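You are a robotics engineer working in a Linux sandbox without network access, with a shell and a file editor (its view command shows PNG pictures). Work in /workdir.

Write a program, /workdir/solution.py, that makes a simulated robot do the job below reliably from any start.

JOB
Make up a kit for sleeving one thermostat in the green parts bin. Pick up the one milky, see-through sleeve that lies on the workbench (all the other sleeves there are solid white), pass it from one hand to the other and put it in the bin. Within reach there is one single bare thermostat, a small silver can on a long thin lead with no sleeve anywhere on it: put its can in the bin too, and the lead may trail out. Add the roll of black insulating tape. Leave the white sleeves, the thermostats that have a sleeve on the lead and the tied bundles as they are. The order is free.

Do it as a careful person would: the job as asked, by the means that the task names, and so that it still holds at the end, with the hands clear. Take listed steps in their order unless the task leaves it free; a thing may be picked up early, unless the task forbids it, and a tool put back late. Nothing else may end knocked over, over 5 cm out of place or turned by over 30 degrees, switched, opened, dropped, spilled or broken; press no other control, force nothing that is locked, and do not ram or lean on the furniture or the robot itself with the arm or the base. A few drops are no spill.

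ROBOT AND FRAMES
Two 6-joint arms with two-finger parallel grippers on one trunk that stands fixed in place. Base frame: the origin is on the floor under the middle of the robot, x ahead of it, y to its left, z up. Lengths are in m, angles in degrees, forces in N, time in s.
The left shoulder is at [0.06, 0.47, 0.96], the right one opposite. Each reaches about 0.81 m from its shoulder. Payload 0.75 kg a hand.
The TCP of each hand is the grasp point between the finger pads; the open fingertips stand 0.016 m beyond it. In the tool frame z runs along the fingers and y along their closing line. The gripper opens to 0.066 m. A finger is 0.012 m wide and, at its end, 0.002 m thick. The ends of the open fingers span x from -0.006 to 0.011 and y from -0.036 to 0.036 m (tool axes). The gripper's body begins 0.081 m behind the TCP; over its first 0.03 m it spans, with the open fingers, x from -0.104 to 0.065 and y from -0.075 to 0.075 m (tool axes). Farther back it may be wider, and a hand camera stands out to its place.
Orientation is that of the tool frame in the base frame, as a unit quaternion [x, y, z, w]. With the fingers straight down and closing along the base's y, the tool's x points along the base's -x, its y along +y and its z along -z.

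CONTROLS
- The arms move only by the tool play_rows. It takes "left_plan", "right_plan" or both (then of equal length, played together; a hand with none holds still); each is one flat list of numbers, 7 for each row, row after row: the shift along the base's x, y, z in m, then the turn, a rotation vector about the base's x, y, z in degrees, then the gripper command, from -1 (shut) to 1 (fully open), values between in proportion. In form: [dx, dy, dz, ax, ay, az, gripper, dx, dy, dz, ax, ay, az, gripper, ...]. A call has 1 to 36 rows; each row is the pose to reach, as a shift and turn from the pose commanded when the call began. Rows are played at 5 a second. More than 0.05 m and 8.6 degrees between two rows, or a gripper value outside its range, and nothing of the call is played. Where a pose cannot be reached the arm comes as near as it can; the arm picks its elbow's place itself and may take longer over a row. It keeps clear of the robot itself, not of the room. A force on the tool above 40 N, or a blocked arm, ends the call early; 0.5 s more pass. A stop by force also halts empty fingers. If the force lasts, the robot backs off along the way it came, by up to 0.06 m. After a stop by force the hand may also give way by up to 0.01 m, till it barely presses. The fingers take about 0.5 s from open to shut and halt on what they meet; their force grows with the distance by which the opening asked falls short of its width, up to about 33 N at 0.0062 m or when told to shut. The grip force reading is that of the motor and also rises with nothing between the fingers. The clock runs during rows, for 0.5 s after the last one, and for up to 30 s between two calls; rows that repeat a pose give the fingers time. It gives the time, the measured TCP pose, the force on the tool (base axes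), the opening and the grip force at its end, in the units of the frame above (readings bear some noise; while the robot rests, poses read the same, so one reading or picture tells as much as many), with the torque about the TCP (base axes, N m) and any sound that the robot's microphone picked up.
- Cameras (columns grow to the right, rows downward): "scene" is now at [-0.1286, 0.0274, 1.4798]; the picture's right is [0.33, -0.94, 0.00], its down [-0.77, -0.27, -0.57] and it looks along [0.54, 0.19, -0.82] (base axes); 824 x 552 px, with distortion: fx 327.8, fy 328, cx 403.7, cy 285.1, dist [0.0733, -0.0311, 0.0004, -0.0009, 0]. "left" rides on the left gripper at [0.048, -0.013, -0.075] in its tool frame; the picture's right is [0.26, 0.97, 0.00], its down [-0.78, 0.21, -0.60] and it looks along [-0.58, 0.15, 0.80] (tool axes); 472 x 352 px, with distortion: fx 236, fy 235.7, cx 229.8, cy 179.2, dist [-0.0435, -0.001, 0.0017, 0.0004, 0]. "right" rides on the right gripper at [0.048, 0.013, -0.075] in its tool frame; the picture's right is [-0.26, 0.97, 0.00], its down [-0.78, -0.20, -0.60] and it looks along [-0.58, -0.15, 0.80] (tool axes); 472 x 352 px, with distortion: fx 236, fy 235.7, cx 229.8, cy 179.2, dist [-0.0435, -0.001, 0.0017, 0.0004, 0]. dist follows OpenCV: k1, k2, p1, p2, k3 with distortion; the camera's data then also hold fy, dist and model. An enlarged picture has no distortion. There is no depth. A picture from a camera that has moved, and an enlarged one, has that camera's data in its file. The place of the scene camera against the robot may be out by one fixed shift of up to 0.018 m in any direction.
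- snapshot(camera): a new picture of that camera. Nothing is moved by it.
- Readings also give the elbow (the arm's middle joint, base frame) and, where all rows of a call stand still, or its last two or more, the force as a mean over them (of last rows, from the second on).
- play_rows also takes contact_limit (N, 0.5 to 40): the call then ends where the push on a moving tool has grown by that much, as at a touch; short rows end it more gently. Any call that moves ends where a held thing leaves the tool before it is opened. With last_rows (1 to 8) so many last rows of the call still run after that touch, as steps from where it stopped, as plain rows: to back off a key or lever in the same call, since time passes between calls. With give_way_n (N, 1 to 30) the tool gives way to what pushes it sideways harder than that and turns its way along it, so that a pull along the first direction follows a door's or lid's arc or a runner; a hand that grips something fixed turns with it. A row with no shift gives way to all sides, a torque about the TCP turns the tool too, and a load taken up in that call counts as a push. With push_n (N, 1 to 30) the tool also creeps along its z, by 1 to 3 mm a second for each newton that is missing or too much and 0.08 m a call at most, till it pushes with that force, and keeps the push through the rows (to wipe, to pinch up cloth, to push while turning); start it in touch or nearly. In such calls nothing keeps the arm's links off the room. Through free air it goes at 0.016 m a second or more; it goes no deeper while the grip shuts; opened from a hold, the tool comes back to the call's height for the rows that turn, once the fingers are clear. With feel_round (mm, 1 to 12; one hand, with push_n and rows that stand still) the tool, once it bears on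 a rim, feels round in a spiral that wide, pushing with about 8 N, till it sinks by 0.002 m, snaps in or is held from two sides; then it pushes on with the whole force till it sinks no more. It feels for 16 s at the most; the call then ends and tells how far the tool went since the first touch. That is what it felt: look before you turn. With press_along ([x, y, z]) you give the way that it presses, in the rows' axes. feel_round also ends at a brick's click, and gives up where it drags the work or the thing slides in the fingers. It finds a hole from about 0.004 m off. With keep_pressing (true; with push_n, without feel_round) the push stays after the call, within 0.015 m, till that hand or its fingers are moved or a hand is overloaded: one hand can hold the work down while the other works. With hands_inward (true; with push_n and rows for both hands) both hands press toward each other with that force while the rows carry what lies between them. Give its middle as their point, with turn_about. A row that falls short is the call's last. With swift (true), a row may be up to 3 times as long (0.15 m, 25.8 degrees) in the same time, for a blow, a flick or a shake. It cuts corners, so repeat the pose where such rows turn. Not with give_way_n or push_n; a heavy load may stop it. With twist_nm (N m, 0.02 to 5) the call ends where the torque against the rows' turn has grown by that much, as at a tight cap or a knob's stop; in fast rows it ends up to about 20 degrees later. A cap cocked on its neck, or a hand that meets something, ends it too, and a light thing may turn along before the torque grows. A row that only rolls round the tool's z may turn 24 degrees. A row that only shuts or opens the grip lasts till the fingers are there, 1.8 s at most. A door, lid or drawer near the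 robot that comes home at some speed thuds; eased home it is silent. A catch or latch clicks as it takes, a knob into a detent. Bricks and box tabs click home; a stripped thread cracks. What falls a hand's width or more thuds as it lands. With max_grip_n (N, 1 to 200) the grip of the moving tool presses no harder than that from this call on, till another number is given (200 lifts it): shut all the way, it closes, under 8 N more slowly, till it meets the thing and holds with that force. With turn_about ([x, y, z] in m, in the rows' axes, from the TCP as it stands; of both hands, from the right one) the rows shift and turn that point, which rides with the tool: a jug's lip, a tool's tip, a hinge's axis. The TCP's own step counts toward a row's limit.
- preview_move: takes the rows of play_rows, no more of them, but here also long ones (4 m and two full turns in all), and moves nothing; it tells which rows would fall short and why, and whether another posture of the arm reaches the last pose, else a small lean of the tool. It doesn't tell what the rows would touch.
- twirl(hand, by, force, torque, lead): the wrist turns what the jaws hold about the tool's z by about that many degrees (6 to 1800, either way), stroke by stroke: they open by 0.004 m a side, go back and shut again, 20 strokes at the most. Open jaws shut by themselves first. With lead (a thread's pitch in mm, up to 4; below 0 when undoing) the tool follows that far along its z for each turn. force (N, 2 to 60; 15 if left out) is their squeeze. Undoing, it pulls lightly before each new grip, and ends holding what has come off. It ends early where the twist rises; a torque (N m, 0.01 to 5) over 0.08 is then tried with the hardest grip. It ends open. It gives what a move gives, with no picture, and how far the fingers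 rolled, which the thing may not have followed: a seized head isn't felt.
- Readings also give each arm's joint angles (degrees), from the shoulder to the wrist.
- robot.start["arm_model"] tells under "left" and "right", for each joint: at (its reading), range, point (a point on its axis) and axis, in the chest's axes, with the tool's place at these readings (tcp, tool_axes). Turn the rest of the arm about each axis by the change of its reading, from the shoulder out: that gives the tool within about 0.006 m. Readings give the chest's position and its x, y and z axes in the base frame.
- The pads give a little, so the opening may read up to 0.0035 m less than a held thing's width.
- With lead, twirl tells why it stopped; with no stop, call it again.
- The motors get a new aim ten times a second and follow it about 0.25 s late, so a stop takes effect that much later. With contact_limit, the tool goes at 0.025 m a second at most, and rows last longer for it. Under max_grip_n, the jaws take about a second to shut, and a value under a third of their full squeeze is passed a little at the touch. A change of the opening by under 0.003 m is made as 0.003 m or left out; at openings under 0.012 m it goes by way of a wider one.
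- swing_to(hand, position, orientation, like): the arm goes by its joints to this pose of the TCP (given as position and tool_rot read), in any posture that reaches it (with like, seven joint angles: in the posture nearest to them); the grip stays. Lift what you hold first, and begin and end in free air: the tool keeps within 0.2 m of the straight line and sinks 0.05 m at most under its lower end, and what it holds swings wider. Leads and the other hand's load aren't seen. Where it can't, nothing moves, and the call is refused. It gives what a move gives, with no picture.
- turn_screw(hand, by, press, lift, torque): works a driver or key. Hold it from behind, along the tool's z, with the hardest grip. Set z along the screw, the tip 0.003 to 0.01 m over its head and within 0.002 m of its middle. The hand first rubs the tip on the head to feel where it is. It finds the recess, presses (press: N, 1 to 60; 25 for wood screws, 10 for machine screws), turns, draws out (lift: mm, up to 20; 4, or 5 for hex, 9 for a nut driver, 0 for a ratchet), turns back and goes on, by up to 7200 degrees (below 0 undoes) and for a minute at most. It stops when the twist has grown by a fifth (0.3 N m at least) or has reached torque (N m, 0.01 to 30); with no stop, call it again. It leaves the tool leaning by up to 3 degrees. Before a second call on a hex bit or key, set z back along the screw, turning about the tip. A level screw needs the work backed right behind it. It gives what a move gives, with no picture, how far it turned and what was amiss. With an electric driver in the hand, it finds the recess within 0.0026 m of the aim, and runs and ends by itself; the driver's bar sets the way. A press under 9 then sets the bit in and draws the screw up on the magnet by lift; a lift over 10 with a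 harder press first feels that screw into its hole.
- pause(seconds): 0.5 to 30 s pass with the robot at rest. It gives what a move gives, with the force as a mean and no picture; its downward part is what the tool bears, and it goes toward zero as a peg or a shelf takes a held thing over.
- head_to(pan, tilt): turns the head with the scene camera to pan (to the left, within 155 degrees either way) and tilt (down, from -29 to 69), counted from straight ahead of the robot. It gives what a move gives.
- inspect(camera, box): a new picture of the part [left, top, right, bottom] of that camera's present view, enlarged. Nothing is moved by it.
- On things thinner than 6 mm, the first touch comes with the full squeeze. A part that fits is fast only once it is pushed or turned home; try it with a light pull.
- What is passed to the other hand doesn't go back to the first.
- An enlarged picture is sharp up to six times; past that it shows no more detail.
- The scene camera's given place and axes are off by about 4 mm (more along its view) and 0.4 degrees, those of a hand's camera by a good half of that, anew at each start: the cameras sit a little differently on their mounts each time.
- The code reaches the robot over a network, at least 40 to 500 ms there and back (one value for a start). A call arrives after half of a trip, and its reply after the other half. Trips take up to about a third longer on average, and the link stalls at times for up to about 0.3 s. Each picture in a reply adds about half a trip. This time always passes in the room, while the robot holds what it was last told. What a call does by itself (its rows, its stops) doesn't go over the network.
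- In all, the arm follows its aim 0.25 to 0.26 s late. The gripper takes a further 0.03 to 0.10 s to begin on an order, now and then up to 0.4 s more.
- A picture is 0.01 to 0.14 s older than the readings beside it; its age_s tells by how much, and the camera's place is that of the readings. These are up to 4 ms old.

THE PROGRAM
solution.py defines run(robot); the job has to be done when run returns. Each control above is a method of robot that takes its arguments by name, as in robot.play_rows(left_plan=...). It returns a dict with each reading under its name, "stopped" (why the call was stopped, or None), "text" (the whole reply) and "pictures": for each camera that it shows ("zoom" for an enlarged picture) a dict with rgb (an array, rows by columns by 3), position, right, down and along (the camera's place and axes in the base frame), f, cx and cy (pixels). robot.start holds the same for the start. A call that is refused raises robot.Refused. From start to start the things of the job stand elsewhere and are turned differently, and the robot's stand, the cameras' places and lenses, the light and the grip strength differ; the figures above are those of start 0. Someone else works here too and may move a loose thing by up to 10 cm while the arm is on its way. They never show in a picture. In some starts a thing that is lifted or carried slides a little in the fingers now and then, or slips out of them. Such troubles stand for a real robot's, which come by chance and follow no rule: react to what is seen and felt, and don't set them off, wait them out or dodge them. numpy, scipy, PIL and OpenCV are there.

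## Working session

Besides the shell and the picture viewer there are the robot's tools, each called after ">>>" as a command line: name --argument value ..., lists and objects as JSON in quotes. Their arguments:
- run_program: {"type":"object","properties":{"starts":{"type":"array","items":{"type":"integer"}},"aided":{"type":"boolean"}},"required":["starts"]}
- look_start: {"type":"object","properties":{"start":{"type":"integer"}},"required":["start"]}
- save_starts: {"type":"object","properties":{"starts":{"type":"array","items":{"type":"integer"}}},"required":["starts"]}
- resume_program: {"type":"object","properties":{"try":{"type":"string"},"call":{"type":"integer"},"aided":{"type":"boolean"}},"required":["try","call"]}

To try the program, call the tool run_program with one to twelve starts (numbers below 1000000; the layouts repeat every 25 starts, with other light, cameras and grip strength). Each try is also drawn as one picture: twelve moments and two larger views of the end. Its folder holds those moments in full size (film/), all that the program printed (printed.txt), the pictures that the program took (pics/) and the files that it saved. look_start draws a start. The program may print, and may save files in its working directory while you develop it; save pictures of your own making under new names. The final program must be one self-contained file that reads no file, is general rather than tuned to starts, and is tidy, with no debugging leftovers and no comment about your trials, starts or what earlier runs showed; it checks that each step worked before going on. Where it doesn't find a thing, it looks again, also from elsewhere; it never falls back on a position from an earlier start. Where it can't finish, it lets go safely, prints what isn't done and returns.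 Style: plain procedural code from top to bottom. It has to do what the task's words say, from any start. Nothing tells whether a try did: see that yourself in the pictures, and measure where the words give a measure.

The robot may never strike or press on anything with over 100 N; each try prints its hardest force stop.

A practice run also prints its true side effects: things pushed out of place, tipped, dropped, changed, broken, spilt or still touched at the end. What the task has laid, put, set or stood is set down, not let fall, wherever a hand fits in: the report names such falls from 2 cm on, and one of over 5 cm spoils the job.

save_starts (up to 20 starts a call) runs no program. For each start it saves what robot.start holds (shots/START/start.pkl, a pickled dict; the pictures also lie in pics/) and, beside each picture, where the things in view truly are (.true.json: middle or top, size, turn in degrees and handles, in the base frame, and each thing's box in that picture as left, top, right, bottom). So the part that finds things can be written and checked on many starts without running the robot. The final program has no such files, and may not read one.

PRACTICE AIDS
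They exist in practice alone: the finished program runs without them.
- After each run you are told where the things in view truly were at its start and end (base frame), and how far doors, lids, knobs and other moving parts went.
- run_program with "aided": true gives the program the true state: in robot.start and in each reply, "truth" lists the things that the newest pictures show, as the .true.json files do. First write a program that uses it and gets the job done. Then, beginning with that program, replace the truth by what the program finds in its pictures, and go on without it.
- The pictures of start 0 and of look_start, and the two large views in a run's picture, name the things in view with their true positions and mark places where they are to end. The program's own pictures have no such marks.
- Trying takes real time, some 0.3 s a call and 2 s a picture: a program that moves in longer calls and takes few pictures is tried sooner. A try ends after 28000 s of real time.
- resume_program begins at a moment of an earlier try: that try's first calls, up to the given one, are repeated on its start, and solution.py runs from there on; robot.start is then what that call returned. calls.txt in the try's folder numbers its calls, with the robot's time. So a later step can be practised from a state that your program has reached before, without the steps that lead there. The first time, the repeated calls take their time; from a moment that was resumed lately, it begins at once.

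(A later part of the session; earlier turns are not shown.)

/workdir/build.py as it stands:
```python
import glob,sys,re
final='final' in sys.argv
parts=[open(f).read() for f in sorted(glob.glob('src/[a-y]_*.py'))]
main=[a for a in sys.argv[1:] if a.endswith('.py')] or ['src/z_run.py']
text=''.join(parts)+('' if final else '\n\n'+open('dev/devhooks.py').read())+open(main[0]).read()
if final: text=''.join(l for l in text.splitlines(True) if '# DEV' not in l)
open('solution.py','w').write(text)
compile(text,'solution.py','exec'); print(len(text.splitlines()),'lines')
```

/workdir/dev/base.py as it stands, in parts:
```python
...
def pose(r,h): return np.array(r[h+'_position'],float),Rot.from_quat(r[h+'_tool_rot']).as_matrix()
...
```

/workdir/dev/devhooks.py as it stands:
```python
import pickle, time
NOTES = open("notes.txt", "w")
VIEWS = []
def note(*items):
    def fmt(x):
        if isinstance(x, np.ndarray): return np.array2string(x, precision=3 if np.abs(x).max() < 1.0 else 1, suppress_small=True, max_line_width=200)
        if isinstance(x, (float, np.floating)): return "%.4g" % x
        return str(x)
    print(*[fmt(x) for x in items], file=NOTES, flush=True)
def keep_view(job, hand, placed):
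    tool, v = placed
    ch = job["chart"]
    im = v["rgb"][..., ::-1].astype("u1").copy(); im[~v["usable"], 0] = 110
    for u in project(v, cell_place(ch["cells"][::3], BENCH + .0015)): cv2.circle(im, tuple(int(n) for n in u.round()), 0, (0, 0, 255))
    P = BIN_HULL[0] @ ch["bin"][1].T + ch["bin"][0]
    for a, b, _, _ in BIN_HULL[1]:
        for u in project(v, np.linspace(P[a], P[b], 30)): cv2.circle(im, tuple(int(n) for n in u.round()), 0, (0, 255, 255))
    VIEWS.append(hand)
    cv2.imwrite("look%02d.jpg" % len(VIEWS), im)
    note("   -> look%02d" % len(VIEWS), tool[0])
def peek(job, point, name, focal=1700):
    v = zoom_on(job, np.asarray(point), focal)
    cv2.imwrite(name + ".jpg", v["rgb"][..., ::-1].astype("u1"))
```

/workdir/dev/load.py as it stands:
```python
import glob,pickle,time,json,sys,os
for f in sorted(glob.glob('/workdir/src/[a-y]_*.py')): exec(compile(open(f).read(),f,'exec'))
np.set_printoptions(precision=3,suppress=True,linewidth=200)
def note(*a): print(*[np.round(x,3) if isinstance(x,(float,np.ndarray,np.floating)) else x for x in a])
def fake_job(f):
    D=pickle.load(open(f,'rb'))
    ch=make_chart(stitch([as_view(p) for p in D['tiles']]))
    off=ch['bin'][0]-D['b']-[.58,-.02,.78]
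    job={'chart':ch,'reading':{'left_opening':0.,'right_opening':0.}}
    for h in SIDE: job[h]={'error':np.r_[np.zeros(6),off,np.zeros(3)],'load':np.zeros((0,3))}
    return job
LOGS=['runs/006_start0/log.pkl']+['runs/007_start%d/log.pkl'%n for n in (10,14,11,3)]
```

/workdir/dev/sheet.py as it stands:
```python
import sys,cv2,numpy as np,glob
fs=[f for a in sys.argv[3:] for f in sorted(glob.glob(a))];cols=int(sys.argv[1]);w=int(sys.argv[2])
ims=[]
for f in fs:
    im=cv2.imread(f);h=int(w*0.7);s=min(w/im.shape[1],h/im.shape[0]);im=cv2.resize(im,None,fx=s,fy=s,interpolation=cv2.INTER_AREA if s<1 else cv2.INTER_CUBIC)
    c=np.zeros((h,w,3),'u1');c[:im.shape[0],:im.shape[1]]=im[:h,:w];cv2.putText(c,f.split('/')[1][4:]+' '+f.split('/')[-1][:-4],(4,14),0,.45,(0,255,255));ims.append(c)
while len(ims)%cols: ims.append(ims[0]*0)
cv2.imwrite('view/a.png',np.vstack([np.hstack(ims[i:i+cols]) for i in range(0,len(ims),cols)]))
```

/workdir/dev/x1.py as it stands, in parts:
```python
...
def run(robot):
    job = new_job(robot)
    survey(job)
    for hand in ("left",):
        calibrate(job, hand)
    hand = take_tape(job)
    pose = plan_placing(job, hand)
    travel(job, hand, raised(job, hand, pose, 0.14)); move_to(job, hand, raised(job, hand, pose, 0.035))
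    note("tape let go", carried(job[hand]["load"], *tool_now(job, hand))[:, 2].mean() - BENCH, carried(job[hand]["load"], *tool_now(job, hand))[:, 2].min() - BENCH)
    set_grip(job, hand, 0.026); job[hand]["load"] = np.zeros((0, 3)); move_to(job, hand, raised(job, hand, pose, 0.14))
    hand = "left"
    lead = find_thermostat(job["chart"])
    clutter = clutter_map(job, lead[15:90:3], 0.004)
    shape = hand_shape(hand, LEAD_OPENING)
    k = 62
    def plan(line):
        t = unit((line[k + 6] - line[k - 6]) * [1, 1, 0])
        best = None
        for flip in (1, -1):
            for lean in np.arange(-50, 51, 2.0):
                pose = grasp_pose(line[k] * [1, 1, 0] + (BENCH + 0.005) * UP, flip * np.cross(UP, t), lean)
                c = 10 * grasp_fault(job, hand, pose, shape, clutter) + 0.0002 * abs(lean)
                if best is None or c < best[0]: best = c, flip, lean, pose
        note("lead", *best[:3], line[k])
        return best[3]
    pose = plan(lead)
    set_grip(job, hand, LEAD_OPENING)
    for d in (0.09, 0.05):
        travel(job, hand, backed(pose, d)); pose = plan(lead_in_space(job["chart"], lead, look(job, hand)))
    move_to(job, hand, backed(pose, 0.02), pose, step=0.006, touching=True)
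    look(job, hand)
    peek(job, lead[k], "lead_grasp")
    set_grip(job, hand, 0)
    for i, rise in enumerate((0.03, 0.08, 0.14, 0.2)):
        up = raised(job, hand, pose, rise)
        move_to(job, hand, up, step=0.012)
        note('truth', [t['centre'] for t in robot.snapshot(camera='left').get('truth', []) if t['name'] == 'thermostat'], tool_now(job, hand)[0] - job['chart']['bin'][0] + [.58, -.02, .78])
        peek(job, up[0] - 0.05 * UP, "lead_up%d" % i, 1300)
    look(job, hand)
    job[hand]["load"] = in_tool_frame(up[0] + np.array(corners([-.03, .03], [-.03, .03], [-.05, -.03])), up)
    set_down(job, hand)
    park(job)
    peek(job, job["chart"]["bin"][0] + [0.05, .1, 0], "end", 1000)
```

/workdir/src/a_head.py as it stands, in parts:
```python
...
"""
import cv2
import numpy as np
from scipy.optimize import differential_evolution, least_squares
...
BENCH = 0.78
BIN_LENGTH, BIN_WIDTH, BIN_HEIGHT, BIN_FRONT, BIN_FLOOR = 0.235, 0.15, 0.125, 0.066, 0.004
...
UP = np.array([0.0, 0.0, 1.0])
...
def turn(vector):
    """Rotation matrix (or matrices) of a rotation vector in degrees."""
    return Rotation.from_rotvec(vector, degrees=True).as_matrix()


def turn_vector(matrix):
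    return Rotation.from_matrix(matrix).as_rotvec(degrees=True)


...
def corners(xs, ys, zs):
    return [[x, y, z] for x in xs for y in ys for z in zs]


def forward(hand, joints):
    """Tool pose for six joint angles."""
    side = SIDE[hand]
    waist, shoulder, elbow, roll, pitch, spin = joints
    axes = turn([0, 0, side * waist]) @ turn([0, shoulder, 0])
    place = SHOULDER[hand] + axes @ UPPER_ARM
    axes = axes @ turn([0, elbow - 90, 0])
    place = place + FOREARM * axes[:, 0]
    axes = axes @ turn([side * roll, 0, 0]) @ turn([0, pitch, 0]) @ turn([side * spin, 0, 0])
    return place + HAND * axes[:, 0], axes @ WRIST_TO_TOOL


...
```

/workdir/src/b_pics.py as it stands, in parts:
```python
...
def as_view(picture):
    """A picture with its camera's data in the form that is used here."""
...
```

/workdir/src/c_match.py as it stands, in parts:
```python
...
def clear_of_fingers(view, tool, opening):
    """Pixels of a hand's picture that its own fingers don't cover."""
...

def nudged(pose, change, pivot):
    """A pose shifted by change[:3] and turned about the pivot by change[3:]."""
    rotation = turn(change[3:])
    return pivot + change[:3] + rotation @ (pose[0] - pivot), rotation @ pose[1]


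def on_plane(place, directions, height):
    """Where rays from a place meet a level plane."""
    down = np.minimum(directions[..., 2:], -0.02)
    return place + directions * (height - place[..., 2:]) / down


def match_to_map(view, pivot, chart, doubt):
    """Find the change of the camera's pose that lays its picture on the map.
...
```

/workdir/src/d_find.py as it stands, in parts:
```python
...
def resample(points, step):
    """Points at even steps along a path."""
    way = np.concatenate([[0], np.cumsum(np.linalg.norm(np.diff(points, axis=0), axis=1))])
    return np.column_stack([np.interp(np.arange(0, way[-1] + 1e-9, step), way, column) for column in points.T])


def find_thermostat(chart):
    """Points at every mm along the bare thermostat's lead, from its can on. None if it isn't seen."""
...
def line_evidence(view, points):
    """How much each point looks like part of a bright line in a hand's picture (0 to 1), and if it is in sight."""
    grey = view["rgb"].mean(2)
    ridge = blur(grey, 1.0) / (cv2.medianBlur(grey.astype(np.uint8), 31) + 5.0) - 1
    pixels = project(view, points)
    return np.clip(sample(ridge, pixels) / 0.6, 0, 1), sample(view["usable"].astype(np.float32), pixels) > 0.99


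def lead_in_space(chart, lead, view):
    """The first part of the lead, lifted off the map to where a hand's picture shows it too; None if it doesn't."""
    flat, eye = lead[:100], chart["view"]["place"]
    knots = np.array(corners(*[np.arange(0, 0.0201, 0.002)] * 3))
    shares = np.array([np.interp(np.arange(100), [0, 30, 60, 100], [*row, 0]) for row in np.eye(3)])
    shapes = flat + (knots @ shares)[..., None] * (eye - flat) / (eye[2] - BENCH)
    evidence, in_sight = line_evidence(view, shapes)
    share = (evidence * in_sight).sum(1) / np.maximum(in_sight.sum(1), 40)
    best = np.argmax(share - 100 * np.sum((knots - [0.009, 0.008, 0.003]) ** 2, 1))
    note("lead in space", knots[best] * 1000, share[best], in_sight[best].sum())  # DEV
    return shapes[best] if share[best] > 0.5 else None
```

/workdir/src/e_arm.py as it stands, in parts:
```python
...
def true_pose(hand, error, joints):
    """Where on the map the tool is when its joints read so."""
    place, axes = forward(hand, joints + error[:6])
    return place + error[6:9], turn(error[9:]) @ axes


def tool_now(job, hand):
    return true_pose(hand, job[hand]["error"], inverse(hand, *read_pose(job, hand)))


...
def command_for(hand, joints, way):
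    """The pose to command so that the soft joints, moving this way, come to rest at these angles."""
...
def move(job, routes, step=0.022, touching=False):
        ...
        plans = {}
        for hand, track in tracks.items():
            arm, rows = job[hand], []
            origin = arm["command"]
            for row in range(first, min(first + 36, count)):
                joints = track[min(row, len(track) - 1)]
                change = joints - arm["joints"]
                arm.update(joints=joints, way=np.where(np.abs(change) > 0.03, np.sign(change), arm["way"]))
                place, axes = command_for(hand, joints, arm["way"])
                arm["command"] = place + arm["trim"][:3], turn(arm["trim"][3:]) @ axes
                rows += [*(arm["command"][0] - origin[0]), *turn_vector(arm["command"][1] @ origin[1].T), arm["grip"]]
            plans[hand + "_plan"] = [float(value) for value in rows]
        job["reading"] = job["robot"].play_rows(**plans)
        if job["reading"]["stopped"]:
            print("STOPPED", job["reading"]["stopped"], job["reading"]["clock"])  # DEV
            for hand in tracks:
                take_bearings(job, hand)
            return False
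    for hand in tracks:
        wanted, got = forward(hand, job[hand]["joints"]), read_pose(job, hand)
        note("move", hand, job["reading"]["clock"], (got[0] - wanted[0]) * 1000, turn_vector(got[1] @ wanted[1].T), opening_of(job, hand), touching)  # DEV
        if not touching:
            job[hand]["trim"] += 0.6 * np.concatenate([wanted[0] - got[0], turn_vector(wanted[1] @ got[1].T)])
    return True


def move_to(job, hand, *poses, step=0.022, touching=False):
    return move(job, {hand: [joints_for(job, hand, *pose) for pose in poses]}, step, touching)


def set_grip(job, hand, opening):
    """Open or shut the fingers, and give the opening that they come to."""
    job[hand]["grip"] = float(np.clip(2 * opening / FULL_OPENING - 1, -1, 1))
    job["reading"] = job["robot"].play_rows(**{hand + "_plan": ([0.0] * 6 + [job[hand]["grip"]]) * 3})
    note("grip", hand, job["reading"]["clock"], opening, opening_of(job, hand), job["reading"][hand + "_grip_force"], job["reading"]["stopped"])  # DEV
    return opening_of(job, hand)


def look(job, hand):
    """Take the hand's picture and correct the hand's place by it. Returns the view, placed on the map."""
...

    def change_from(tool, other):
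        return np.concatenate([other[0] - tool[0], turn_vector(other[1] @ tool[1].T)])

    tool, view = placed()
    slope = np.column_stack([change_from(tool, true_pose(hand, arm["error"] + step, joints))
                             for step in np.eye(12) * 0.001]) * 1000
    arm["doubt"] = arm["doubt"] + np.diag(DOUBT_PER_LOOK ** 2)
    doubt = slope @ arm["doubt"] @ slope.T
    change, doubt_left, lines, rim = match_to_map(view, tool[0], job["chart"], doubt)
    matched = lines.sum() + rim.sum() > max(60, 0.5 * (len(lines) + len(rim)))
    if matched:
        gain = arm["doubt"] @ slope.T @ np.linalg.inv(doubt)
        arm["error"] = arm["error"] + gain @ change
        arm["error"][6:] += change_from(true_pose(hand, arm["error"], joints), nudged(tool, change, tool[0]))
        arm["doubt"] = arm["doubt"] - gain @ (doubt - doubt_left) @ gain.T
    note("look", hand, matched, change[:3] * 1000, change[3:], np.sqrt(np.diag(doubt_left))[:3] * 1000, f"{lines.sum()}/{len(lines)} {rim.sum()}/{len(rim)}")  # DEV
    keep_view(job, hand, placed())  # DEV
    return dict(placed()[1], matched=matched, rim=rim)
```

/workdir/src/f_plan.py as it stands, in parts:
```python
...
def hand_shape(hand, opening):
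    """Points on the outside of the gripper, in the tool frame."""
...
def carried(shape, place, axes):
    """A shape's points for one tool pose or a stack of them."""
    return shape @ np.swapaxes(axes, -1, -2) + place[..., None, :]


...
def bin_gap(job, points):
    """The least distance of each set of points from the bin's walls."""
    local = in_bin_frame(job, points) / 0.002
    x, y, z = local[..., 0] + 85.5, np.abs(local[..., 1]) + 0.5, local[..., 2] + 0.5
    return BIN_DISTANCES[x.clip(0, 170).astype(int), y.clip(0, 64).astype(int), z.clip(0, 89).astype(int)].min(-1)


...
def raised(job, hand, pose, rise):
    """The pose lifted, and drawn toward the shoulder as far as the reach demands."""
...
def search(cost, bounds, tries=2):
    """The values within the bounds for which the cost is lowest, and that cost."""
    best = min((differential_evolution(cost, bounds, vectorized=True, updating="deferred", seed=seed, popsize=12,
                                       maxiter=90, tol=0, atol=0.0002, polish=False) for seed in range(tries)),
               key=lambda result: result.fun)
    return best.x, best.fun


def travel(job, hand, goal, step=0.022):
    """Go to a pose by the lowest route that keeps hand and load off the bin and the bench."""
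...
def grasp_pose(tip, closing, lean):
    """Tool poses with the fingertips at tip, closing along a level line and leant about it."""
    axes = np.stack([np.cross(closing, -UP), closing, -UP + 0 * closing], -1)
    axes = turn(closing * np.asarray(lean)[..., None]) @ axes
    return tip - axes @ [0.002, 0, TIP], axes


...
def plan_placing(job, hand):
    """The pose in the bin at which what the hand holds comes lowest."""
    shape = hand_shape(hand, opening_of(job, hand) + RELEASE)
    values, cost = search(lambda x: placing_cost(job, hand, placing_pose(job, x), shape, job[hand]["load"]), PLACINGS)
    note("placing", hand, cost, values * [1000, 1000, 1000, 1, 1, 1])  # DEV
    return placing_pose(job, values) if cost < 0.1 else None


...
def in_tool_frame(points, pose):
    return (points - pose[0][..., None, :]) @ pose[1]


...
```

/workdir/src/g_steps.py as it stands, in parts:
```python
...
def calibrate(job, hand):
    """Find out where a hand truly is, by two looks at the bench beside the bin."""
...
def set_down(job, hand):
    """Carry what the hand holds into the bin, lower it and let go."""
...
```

```bash
cd /workdir; python3 - <<'E'
s=open('src/e_arm.py').read()
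s=s.replace('''                place, axes = command_for(hand, joints, arm["way"])
                arm["command"] = place + arm["trim"][:3], turn(arm["trim"][3:]) @ axes
                rows += [*(arm["command"][0] - origin[0]), *turn_vector(arm["command"][1] @ origin[1].T), arm["grip"]]
''','''                change = change_between(arm["command"], nudged(command_for(hand, joints, arm["way"]), arm["trim"]))
                size = max(1, np.linalg.norm(change[:3]) / 0.045, np.linalg.norm(change[3:]) / 8)
                arm["command"] = nudged(arm["command"], change / size)
                rows += [*change_between(origin, arm["command"]), arm["grip"]]
''')
s=s.replace('''0.6 * np.concatenate([wanted[0] - got[0], turn_vector(wanted[1] @ got[1].T)])''','0.6 * change_between(got, wanted)')
s=s.replace('''    def change_from(tool, other):
        return np.concatenate([other[0] - tool[0], turn_vector(other[1] @ tool[1].T)])

''','').replace('change_from','change_between').replace("nudged(tool, change, tool[0])","nudged(tool, change)")
s=s.replace('''    place, axes = forward(hand, joints + error[:6])
    return place + error[6:9], turn(error[9:]) @ axes
''','''    return nudged(forward(hand, joints + error[:6]), error[6:])
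''')
open('src/e_arm.py','w').write(s)
s=open('src/c_match.py').read()
a=s.index('def nudged');b=s.index('def on_plane')
s=s[:a]+s[b:]
open('src/c_match.py','w').write(s)
s=open('src/a_head.py').read()
s=s.replace('''def forward(hand''','''def nudged(pose, change, pivot=None):
    """A pose (place, axes) shifted by change[:3] and turned by change[3:], about itself or a pivot."""
    rotation, pivot = turn(change[3:]), pose[0] if pivot is None else pivot
    return pivot + change[:3] + rotation @ (pose[0] - pivot), rotation @ pose[1]


def change_between(pose, other):
    return np.concatenate([other[0] - pose[0], turn_vector(other[1] @ pose[1].T)])


def forward(hand''')
open('src/a_head.py','w').write(s)
E
python3 build.py dev/x1.py
```

```text
1090 lines
```

>>> run_program --starts '[0]' --aided true

```text
start 0: the program crashed; ended at 74 s after 28 calls; force stops 0; side effects: none; picture: runs/011_start0/film.png
truly, at the start (base frame, m): milky sleeve middle [0.524, 0.14, 0.782], turned -90.0 degrees; green parts bin middle [0.58, -0.02, 0.842], turned -90.0 degrees; thermostat middle [0.617, 0.164, 0.789], turned -104.0 degrees; insulating tape middle [0.456, 0.133, 0.789], turned -114.0 degrees; half-sleeved thermostat middle [0.402, 0.071, 0.789], turned 4.0 degrees; sleeved thermostat middle [0.438, 0.227, 0.789], turned -102.0 degrees; lead wire middle [0.39, 0.303, 0.782]; half-fitted sleeve middle [0.382, 0.313, 0.782], turned 84.0 degrees; sleeved thermostat middle [0.472, 0.243, 0.789], turned -82.0 degrees; sleeved thermostat middle [0.463, 0.286, 0.789], turned -76.0 degrees; fitted sleeve middle [0.491, 0.225, 0.785], turned 5.0 degrees; sleeved thermostat middle [0.489, 0.272, 0.789], turned -130.0 degrees; sleeved thermostat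 middle [0.451, 0.33, 0.789], turned -90.0 degrees; fitted sleeve middle [0.526, 0.253, 0.785], turned 12.0 degrees; fitted sleeve middle [0.537, 0.248, 0.788], turned -20.0 degrees; fitted sleeve middle [0.517, 0.29, 0.785], turned 0.0 degrees
truly, at the end (base frame, m): milky sleeve middle [0.524, 0.14, 0.782], turned -90.0 degrees; green parts bin middle [0.58, -0.02, 0.843], turned -90.0 degrees; thermostat middle [0.617, 0.164, 0.789], turned -104.0 degrees; insulating tape middle [0.548, -0.027, 0.793], turned 136.0 degrees; lead wire middle [0.67, 0.227, 0.782]; lead wire middle [0.694, 0.172, 0.783]; lead wire middle [0.672, 0.26, 0.782]; lead wire middle [0.692, 0.26, 0.782]; lead wire middle [0.705, 0.253, 0.782]; fitted sleeve middle [0.537, 0.248, 0.788], turned -20.0 degrees; sleeve middle [0.718, 0.307, 0.789], turned -48.0 degrees; fitted sleeve middle [0.526, 0.253, 0.785], turned 12.0 degrees; sleeve middle [0.752, 0.313, 0.789], turned -13.0 degrees; fitted sleeve middle [0.491, 0.225, 0.785], turned 5.0 degrees; sleeve middle [0.717, 0.343, 0.797], turned -37.0 degrees; fitted sleeve middle [0.517, 0.29, 0.785], turned 0.0 degrees
Traceback (most recent call last):
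  File "solution.py", line 1076, in run
    travel(job, hand, backed(pose, d)); pose = plan(lead_in_space(job["chart"], lead, look(job, hand)))
                                               ~~~~^^^^^^^^^^^^^^^^^^^^^^^^^^^^^^^^^^^^^^^^^^^^^^^^^^^^
  File "solution.py", line 1064, in plan
    t = unit((line[k + 6] - line[k - 6]) * [1, 1, 0])
              ~~~~^^^^^^^
TypeError: 'NoneType' object is not subscriptable
```

```bash
cd /workdir; R=runs/011_start0; tail -22 $R/notes.txt; python3 dev/sheet.py 2 600 "$R/look0[45].jpg"
```

```text
move left 43.8 [ 0.817 -0.647 -0.617] [-0.17   0.002  0.176] 0.0139 False
placing left 0.03059 [-56.9  13.5  62.7  35.7  -1.2  92.7]
travel left 0.16 0.018
move left 60.1 [-0.879  0.142 -0.185] [-0.139  0.884 -0.354] 0.0136 False
move left 62.4 [ 1.3 -2.   4.8] [-0.927 -0.18  -0.244] 0.0136 False
tape let go 0.07922 0.0537
grip left 64.2 0.026 0.0256 0 None
move left 66.5 [-0.9 -0.8  1.6] [-0.238 -0.217 -0.2  ] 0.0256 False
[ 0.984 -0.223  0.   ] can 0.81 around 0.41 221 True 0.19
[ 0.984 -0.223  0.   ] can 0.81 around 0.41 221 True 0.19
[ 0.984 -0.223  0.   ] can 0.81 around 0.41 221 True 0.19
[ 0.984 -0.223  0.   ] can 0.81 around 0.41 221 True 0.19
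[0.637 0.177 0.   ] can 1.00 around 0.07 285 False 0.87
[0.457 0.133 0.   ] can 0.89 around 0.40 659 False 0.30
[0.402 0.094 0.   ] can 0.76 around 0.06 375 True 0.71
lead 0.0076 -1 38 [0.695 0.161 0.781]
grip left 69.1 0.016 0.0156 0.1 None
travel left 0.14 0.018
move left 74.2 [ 1.1  1.  -2.1] [ 0.266 -0.428 -0.011] 0.0156 False
look left True [2.3 0.5 0.5] [ 0.114 -0.005 -0.166] [1.2 1.7 1. ] 377/411 181/181
   -> look05 [0.647 0.205 0.866]
lead in space [ 8. 20.  6.] 0.4193 55
```

View /workdir/view/a.png

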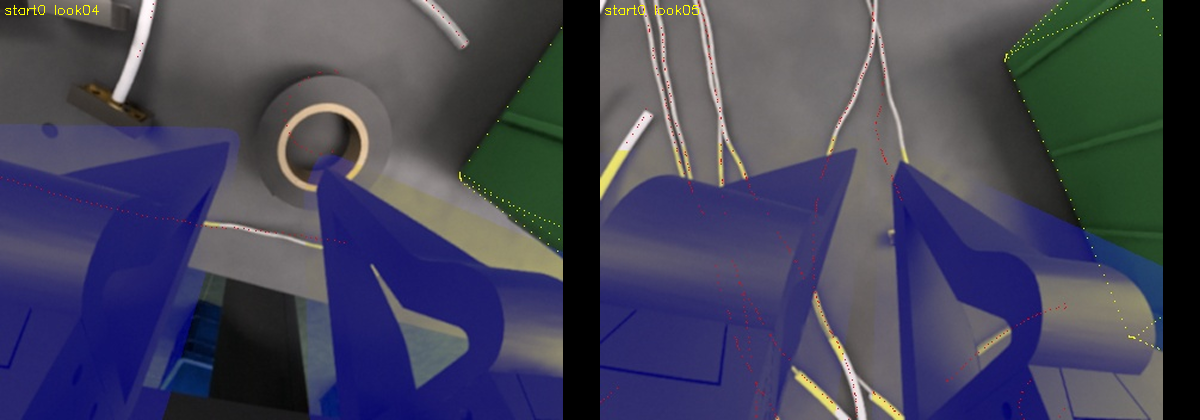

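```bash
cd /workdir; cat > dev/t8.py <<'E'
exec(open('dev/load.py').read())
def note(*a): pass
np.set_printoptions(precision=0)
out=[]
for f in LOGS[:4]:
    D=pickle.load(open(f,'rb'));job=fake_job(f);ch=job['chart'];lead=find_thermostat(ch);eye=ch['view']['place']
    H=np.arange(0,.0401,.001);flat=lead[:130:2]
    P=flat[:,None]+H[:,None]*(eye-flat[:,None])/(eye[2]-BENCH)
    tot=0
    for i,(h,r,pic) in enumerate(D['hand'][:8]):
        v=as_view(pic);tool=(np.array(r[h+'_position']),Rotation.from_quat(r[h+'_tool_rot']).as_matrix())
        v['usable']=clear_of_fingers(v,tool,r[h+'_opening'])
        c,_,l,rim=match_to_map(v,tool[0],ch,np.diag(np.array([.012,.012,.008,2.5,2,2.5])**2))
        v['place'],v['axes']=nudged((v['place'],v['axes']),c,tool[0])
        e,s=line_evidence(v,P);tot=tot+e*s
    hb=tot.argmax(1);Q=P[np.arange(len(hb)),hb]-job['left']['error'][6:9]-D['b']-[.617,.164,.78]
    print(f);print(Q[::4].T*1000)
    out.append(tot.T[::-1]/tot.max()*255)
cv2.imwrite('view/a.png',cv2.resize(np.vstack(out).astype('u1'),None,fx=8,fy=4))
E
python3 dev/t8.py
```

```text
runs/006_start0/log.pkl
[[ 13.  19.  23.  28.  33.  40.  48.  57.  71.  82.  91. 100. 109. 102. 116. 111. 127.]
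 [ -2.  -3.  -5.  -6.  -7.  -9. -11. -14. -18. -22. -26. -30. -33. -38. -39. -41. -42.]
 [  9.  11.  14.  17.  19.  20.  19.  17.  10.   6.   4.   2.   1.  13.   7.  18.  11.]]
runs/007_start10/log.pkl
[[ 12.  17.  23.  29.  34.  40.  49.  58.  72.  84.  90.  99. 107. 114. 122. 130. 135.]
 [ -2.  -4.  -5.  -6.  -7.  -9. -11. -14. -18. -21. -26. -30. -33. -36. -38. -38. -41.]
 [  9.  11.  13.  15.  17.  19.  18.  15.   8.   3.   3.   1.   1.   1.   1.   1.   3.]]
runs/007_start14/log.pkl
[[ 15.  19.  24.  31.  37.  41.  49.  60.  71.  83.  93. 103. 107. 113. 122. 133. 141.]
 [ -2.  -4.  -5.  -6.  -7.  -9. -11. -15. -20. -23. -28. -31. -34. -37. -39. -39. -43.]
 [  8.  12.  14.  15.  17.  20.  19.  15.  11.   6.   3.   1.   4.   5.   4.   1.   1.]]
runs/007_start11/log.pkl
[[ 13.  18.  24.  28.  36.  45.  50.  68.  73.  88.  95. 102. 110. 117. 125. 131. 140.]
 [ -2.  -4.  -5.  -6.  -8.  -9. -11. -15. -20. -23. -28. -31. -34. -37. -38. -39. -42.]
 [  9.  11.  13.  16.  16.  15.  17.   7.   8.   1.   1.   1.   1.   1.   1.   2.   1.]]
```

```bash
cd /workdir; python3 - <<'E'
s=open('src/d_find.py').read()
a=s.index("    flat, eye = lead[:100]");b=s.index("    note(\"lead in space\"")
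s=s[:a]+'''    flat, eye = lead[:110:2], chart["view"]["place"]
    knots = np.array(list(itertools.product(np.arange(0.003, 0.0151, 0.003), *[np.arange(0, 0.0281, 0.002)] * 3)))
    shares = np.array([np.interp(np.arange(0, 110, 2), [0, 25, 50, 70, 100], [*row, 0]) for row in np.eye(4)])
    shapes = flat + (knots @ shares)[..., None] * (eye - flat) / (eye[2] - BENCH)
    evidence, in_sight = line_evidence(view, shapes)
    share = (evidence * in_sight).sum(1) / np.maximum(in_sight.sum(1), 25)
    best = np.argmax(share - 100 * np.sum(np.diff(knots) ** 2, 1) - 500 * (knots[:, 0] - 0.008) ** 2)
'''+s[b:]
open('src/d_find.py','w').write(s)
s=open('src/a_head.py').read()
s=s.replace('import cv2\n','import itertools\n\nimport cv2\n')
open('src/a_head.py','w').write(s)
s=open('src/g_steps.py').read()
s=s.replace('''        look(job, hand)


# -----''','''        view = look(job, hand)
    return view


# -----''')
open('src/g_steps.py','w').write(s)
s=open('dev/x1.py').read()
s=s.replace("        calibrate(job, hand)","        view = calibrate(job, hand)")
s=s.replace("    pose = plan(lead)\n","    line = resample(lead_in_space(job['chart'], lead, view), 0.001); pose = plan(line)\n")
s=s.replace("; pose = plan(lead_in_space(job[\"chart\"], lead, look(job, hand)))","; look(job, hand)")
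s=s.replace("k = 62","k = 48").replace("(BENCH + 0.005) * UP","max(line[k][2] - 0.008, BENCH + 0.003) * UP")
s=s.replace("    set_down(job, hand)\n","""    pose = plan_placing(job, hand)
    travel(job, hand, raised(job, hand, pose, 0.14)); look(job, hand); move_to(job, hand, raised(job, hand, pose, 0.07), pose, step=0.012)
    note('truth', [t['centre'] for t in robot.snapshot(camera='left').get('truth', []) if t['name'] == 'thermostat'], tool_now(job, hand)[0] - job['chart']['bin'][0] + [.58, -.02, .78])
    set_grip(job, hand, 0.014); move_to(job, hand, raised(job, hand, pose, 0.07), raised(job, hand, pose, 0.14))
""")
s=s.replace("[-.05, -.03])","[-.02, -.01])")
open('dev/x1.py','w').write(s)
E
python3 build.py dev/x1.py
```

```text
1096 lines
```

>>> run_program --starts '[0]' --aided true

```text
start 0: the program ran to its end; ended at 123 s after 57 calls; force stops 0; side effects: none; picture: runs/012_start0/film.png
truly, at the start (base frame, m): milky sleeve middle [0.524, 0.14, 0.782], turned -90.0 degrees; green parts bin middle [0.58, -0.02, 0.842], turned -90.0 degrees; thermostat middle [0.617, 0.164, 0.789], turned -104.0 degrees; insulating tape middle [0.456, 0.133, 0.789], turned -114.0 degrees; half-sleeved thermostat middle [0.402, 0.071, 0.789], turned 4.0 degrees; sleeved thermostat middle [0.438, 0.227, 0.789], turned -102.0 degrees; lead wire middle [0.39, 0.303, 0.782]; half-fitted sleeve middle [0.382, 0.313, 0.782], turned 84.0 degrees; sleeved thermostat middle [0.472, 0.243, 0.789], turned -82.0 degrees; sleeved thermostat middle [0.463, 0.286, 0.789], turned -76.0 degrees; fitted sleeve middle [0.491, 0.225, 0.785], turned 5.0 degrees; sleeved thermostat middle [0.489, 0.272, 0.789], turned -130.0 degrees; sleeved thermostat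 middle [0.451, 0.33, 0.789], turned -90.0 degrees; fitted sleeve middle [0.526, 0.253, 0.785], turned 12.0 degrees; fitted sleeve middle [0.537, 0.248, 0.788], turned -20.0 degrees; fitted sleeve middle [0.517, 0.29, 0.785], turned 0.0 degrees
truly, at the end (base frame, m): milky sleeve middle [0.524, 0.14, 0.782], turned -90.0 degrees; green parts bin middle [0.58, -0.02, 0.842], turned -90.0 degrees; thermostat middle [0.503, -0.065, 0.793], turned -20.0 degrees; insulating tape middle [0.574, 0.004, 0.793], turned -167.0 degrees; wide sleeve bundle middle [0.428, -0.328, 0.809], turned -90.0 degrees; half-fitted sleeve middle [0.382, 0.313, 0.782], turned 84.0 degrees; lead wire middle [0.39, 0.303, 0.782]; sleeved thermostat middle [0.451, 0.33, 0.789], turned -90.0 degrees; sleeved thermostat middle [0.463, 0.286, 0.789], turned -76.0 degrees; sleeve middle [0.52, 0.483, 0.782], turned -44.0 degrees; sleeve middle [0.524, 0.462, 0.782], turned 132.0 degrees; sleeve middle [0.518, 0.389, 0.782], turned -157.0 degrees; fitted sleeve middle [0.504, 0.322, 0.785], turned -13.0 degrees; sleeved thermostat middle [0.438, 0.227, 0.789], turned -102.0 degrees; sleeve middle [0.547, 0.482, 0.784], turned -40.0 degrees; sleeved thermostat middle [0.489, 0.272, 0.789], turned -130.0 degrees
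```

```bash
cd /workdir; R=runs/012_start0; grep -v "^move\|can 0\|->" $R/notes.txt | tail -24; python3 dev/sheet.py 3 500 "$R/look0[6789].jpg" "$R/lead_up3.jpg" "$R/end.jpg"
```

```text
placing left 0.03 [-52.9  18.9  63.3  38.5   1.8  93. ]
travel left 0.14 0.018
tape let go 0.07608 0.04958
grip left 67.3 0.026 0.0256 0.1 None
[0.637 0.177 0.   ] can 1.00 around 0.07 285 False 0.87
lead in space [ 9. 14. 16. 10.] 0.7051 37
lead 0.006 1 -30 [0.673 0.163 0.796]
grip left 72.3 0.016 0.0156 0 None
travel left 0.12 0.018
look left True [1.9 2.2 0.7] [ 0.372 -0.762  0.022] [1.3 1.3 0.8] 528/654 111/111
travel left 0 0.018
look left True [ 0.246  0.411 -0.508] [-0.115 -0.021  0.039] [1.3 1.1 0.6] 403/507 103/103
look left True [ 0.293 -0.147 -0.384] [-0.076  0.064 -0.034] [1.8 1.5 0.5] 163/193 31/31
grip left 88.1 0 0 28.8 None
truth [[0.634, 0.173, 0.806]] [0.672 0.152 0.836]
truth [[0.628, 0.175, 0.85]] [0.663 0.154 0.882]
truth [[0.618, 0.18, 0.913]] [0.652 0.161 0.946]
truth [[0.601, 0.191, 0.965]] [0.634 0.172 0.999]
look left True [-2.7  0.6  2.1] [ 0.005 -0.379 -0.32 ] [1.5 2.  1.2] 346/492 240/240
placing left 0.03254 [-60.3  14.   54.8  33.4  -1.9  91.9]
travel left 0 0.018
look left False [-3.7 -1.5  0.2] [-0.241  0.154 -0.484] [1.  2.  1.9] 0/67 136/310
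truth [[0.511, -0.05, 0.808]] [ 0.518 -0.003  0.829]
grip left 113.3 0.014 0.0138 0.1 None
```

View /workdir/view/a.png

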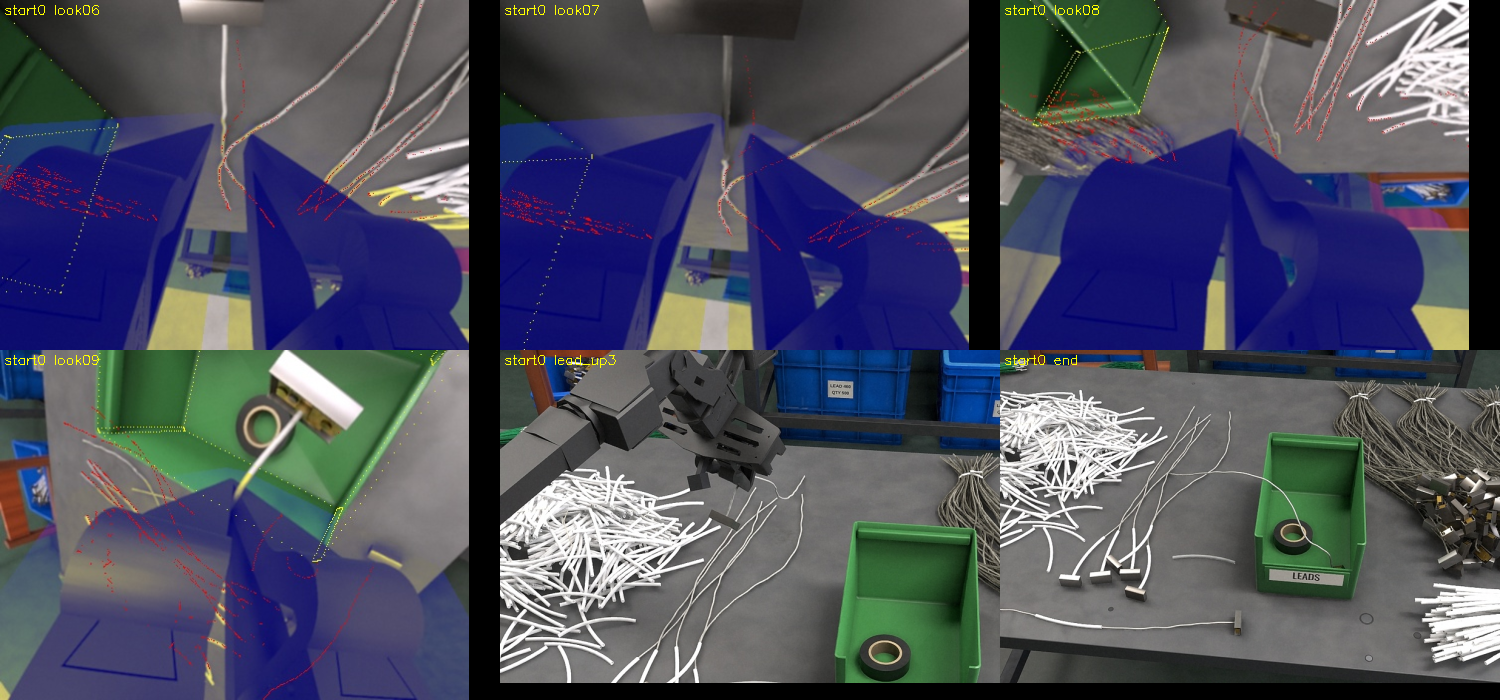

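```bash
cd /workdir; cat > dev/t9.py <<'E'
exec(open('dev/load.py').read())
np.set_printoptions(precision=0)
def note(*a): pass
def search(cost, bounds, tries=2):
    best = min((differential_evolution(cost, bounds, vectorized=True, updating="deferred", seed=seed, popsize=12,maxiter=150, tol=0, atol=0.0001, polish=False) for seed in range(tries)),key=lambda result: result.fun)
    return best.x, best.fun
for f in LOGS:
    job=fake_job(f);print(f)
    def rep(name,h,load,op):
        job[h]['load']=load;job['reading'][h+'_opening']=op
        p=plan_placing(job,h)
        if p is None: print(name,None);return
        L=carried(load,*p)[:,2]-BENCH-BIN_FLOOR
        print('  %s low %.0f mean %.0f gap %.0f'%(name,L.min()*1000,L.mean()*1000,1000*bin_gap(job,carried(hand_shape(h,op+.01),*p))),(p[0]-job['chart']['bin'][0])*1000,p[1][:,2]*100,p[1][:,0]*100)
    g=grasp_pose(np.array([0,0,.008]),np.array([0,1.,0]),-30.)
    rep('can','left',in_tool_frame(np.array(corners([-.0045,.0045],[-.015,.015],[0,.018])),g),.03)
    for beta in (90,65,45):
      for s in (1,-1):
        d=np.array([s*np.sin(np.radians(beta)),0,np.cos(np.radians(beta))])
        rep('sleeve %d %d'%(beta,s),'right',np.array([.002,0,.004])+np.linspace(-.02,.08,11)[:,None]*d,.004)
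E
python3 dev/t9.py
```

```text
runs/006_start0/log.pkl
  can low 12 mean 25 gap 8 [-30. -39.  41.] [ 41. -51. -76.] [-17.  77. -61.]
  sleeve 90 1 low 0 mean 41 gap 10 [-61.   8.  74.] [ 82. -11. -57.] [-56.   9. -82.]
  sleeve 90 -1 low 4 mean 38 gap 8 [-56.  42.  63.] [ 54.  41. -74.] [48. 57. 67.]
  sleeve 65 1 low 0 mean 22 gap 8 [-46.  35.  42.] [ 36.  27. -89.] [ 50. -86.  -5.]
  sleeve 65 -1 low 0 mean 38 gap 15 [-68.  21.  67.] [ 40.  17. -90.] [70. 58. 41.]
  sleeve 45 1 low 0 mean 39 gap 16 [-63.  -2.  70.] [ 45.  -3. -89.] [-47. -86. -21.]
  sleeve 45 -1 low -0 mean 35 gap 16 [-57.  -2.  64.] [ 47.  -2. -88.] [25. 96. 11.]
runs/007_start10/log.pkl
  can low 0 mean 9 gap 13 [-26. -38.  27.] [ 23. -46. -86.] [-39.  76. -52.]
  sleeve 90 1 low 0 mean 25 gap 8 [-44.  43.  48.] [ 46.  47. -75.] [  8. -86. -49.]
  sleeve 90 -1 low 4 mean 38 gap 8 [-57.  41.  63.] [ 53.  41. -74.] [48. 57. 67.]
  sleeve 65 1 low 0 mean 38 gap 16 [-59.  -3.  70.] [ 49.  17. -86.] [-53. -72. -45.]
  sleeve 65 -1 low -0 mean 41 gap 14 [-64.   7.  72.] [ 54.  17. -83.] [61. 60. 52.]
  sleeve 45 1 low 0 mean 43 gap 16 [-62.  -7.  76.] [ 56.   8. -82.] [-44. -81. -38.]
  sleeve 45 -1 low 0 mean 39 gap 15 [-62.  -3.  70.] [ 50.  14. -85.] [16. 95. 25.]
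runs/007_start14/log.pkl
  can low 49 mean 60 gap 8 [-69. -11.  77.] [ 46. -42. -78.] [-39.  70. -60.]
  sleeve 90 1 low 0 mean 14 gap 13 [-31.  20.  31.] [ 17.  23. -96.] [-46. -84. -28.]
  sleeve 90 -1 low 4 mean 35 gap 8 [-58. -42.  60.] [ 48. -41. -78.] [ 51. -59.  63.]
  sleeve 65 1 low 0 mean 26 gap 17 [-67. -24.  50.] [ 12. -12. -98.] [  8.  99. -11.]
  sleeve 65 -1 low 0 mean 27 gap 9 [-67.   5.  51.] [ 18.  -4. -98.] [ 56. -81.  14.]
  sleeve 45 1 low -0 mean 32 gap 17 [-68.  -4.  59.] [   3.    9. -100.] [27. 96. 10.]
  sleeve 45 -1 low 0 mean 33 gap 16 [-66. -10.  61.] [ 26.   4. -97.] [-22.  98.  -2.]
runs/007_start11/log.pkl
  can low 0 mean 7 gap 0 [-76.  33.  20.] [ 57. -43. -70.] [ 55. -42.  72.]
  sleeve 90 1 low 0 mean 15 gap 15 [-30.  30.  32.] [  0.  33. -94.] [-47. -83. -29.]
  sleeve 90 -1 low 18 mean 34 gap 9 [-26. -47.  51.] [ 32. -39. -86.] [94.  4. 33.]
  sleeve 65 1 low -0 mean 24 gap 17 [-47. -16.  47.] [  6. -10. -99.] [37. 93. -7.]
  sleeve 65 -1 low 0 mean 21 gap 9 [-24.  44.  41.] [  2.  35. -94.] [100.  -2.   2.]
  sleeve 45 1 low 0 mean 32 gap 17 [-48.   0.  58.] [  6.   8. -99.] [40. 91. 10.]
  sleeve 45 -1 low 0 mean 33 gap 16 [-10. -10.  60.] [ 27.   4. -96.] [-26.  97.  -4.]
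runs/007_start3/log.pkl
  can low 44 mean 53 gap 8 [-87.  -3.  68.] [ 58. -17. -80.] [80. -5. 59.]
  sleeve 90 1 low 0 mean 29 gap 8 [-54.  35.  55.] [ 41.  43. -81.] [-42. -70. -58.]
  sleeve 90 -1 low 1 mean 41 gap 8 [-61.   4.  70.] [ 80. -11. -59.] [ 58. -10.  81.]
  sleeve 65 1 low 0 mean 38 gap 16 [-59.  -3.  69.] [ 48.  15. -86.] [-56. -71. -43.]
  sleeve 65 -1 low 0 mean 39 gap 13 [-68.  -2.  69.] [ 48.  11. -87.] [69. 57. 45.]
  sleeve 45 1 low 0 mean 42 gap 16 [-54.  -5.  75.] [ 61.   3. -79.] [-46. -80. -39.]
  sleeve 45 -1 low 0 mean 37 gap 14 [-62.  -6.  67.] [ 51.  10. -86.] [14. 97. 19.]
```

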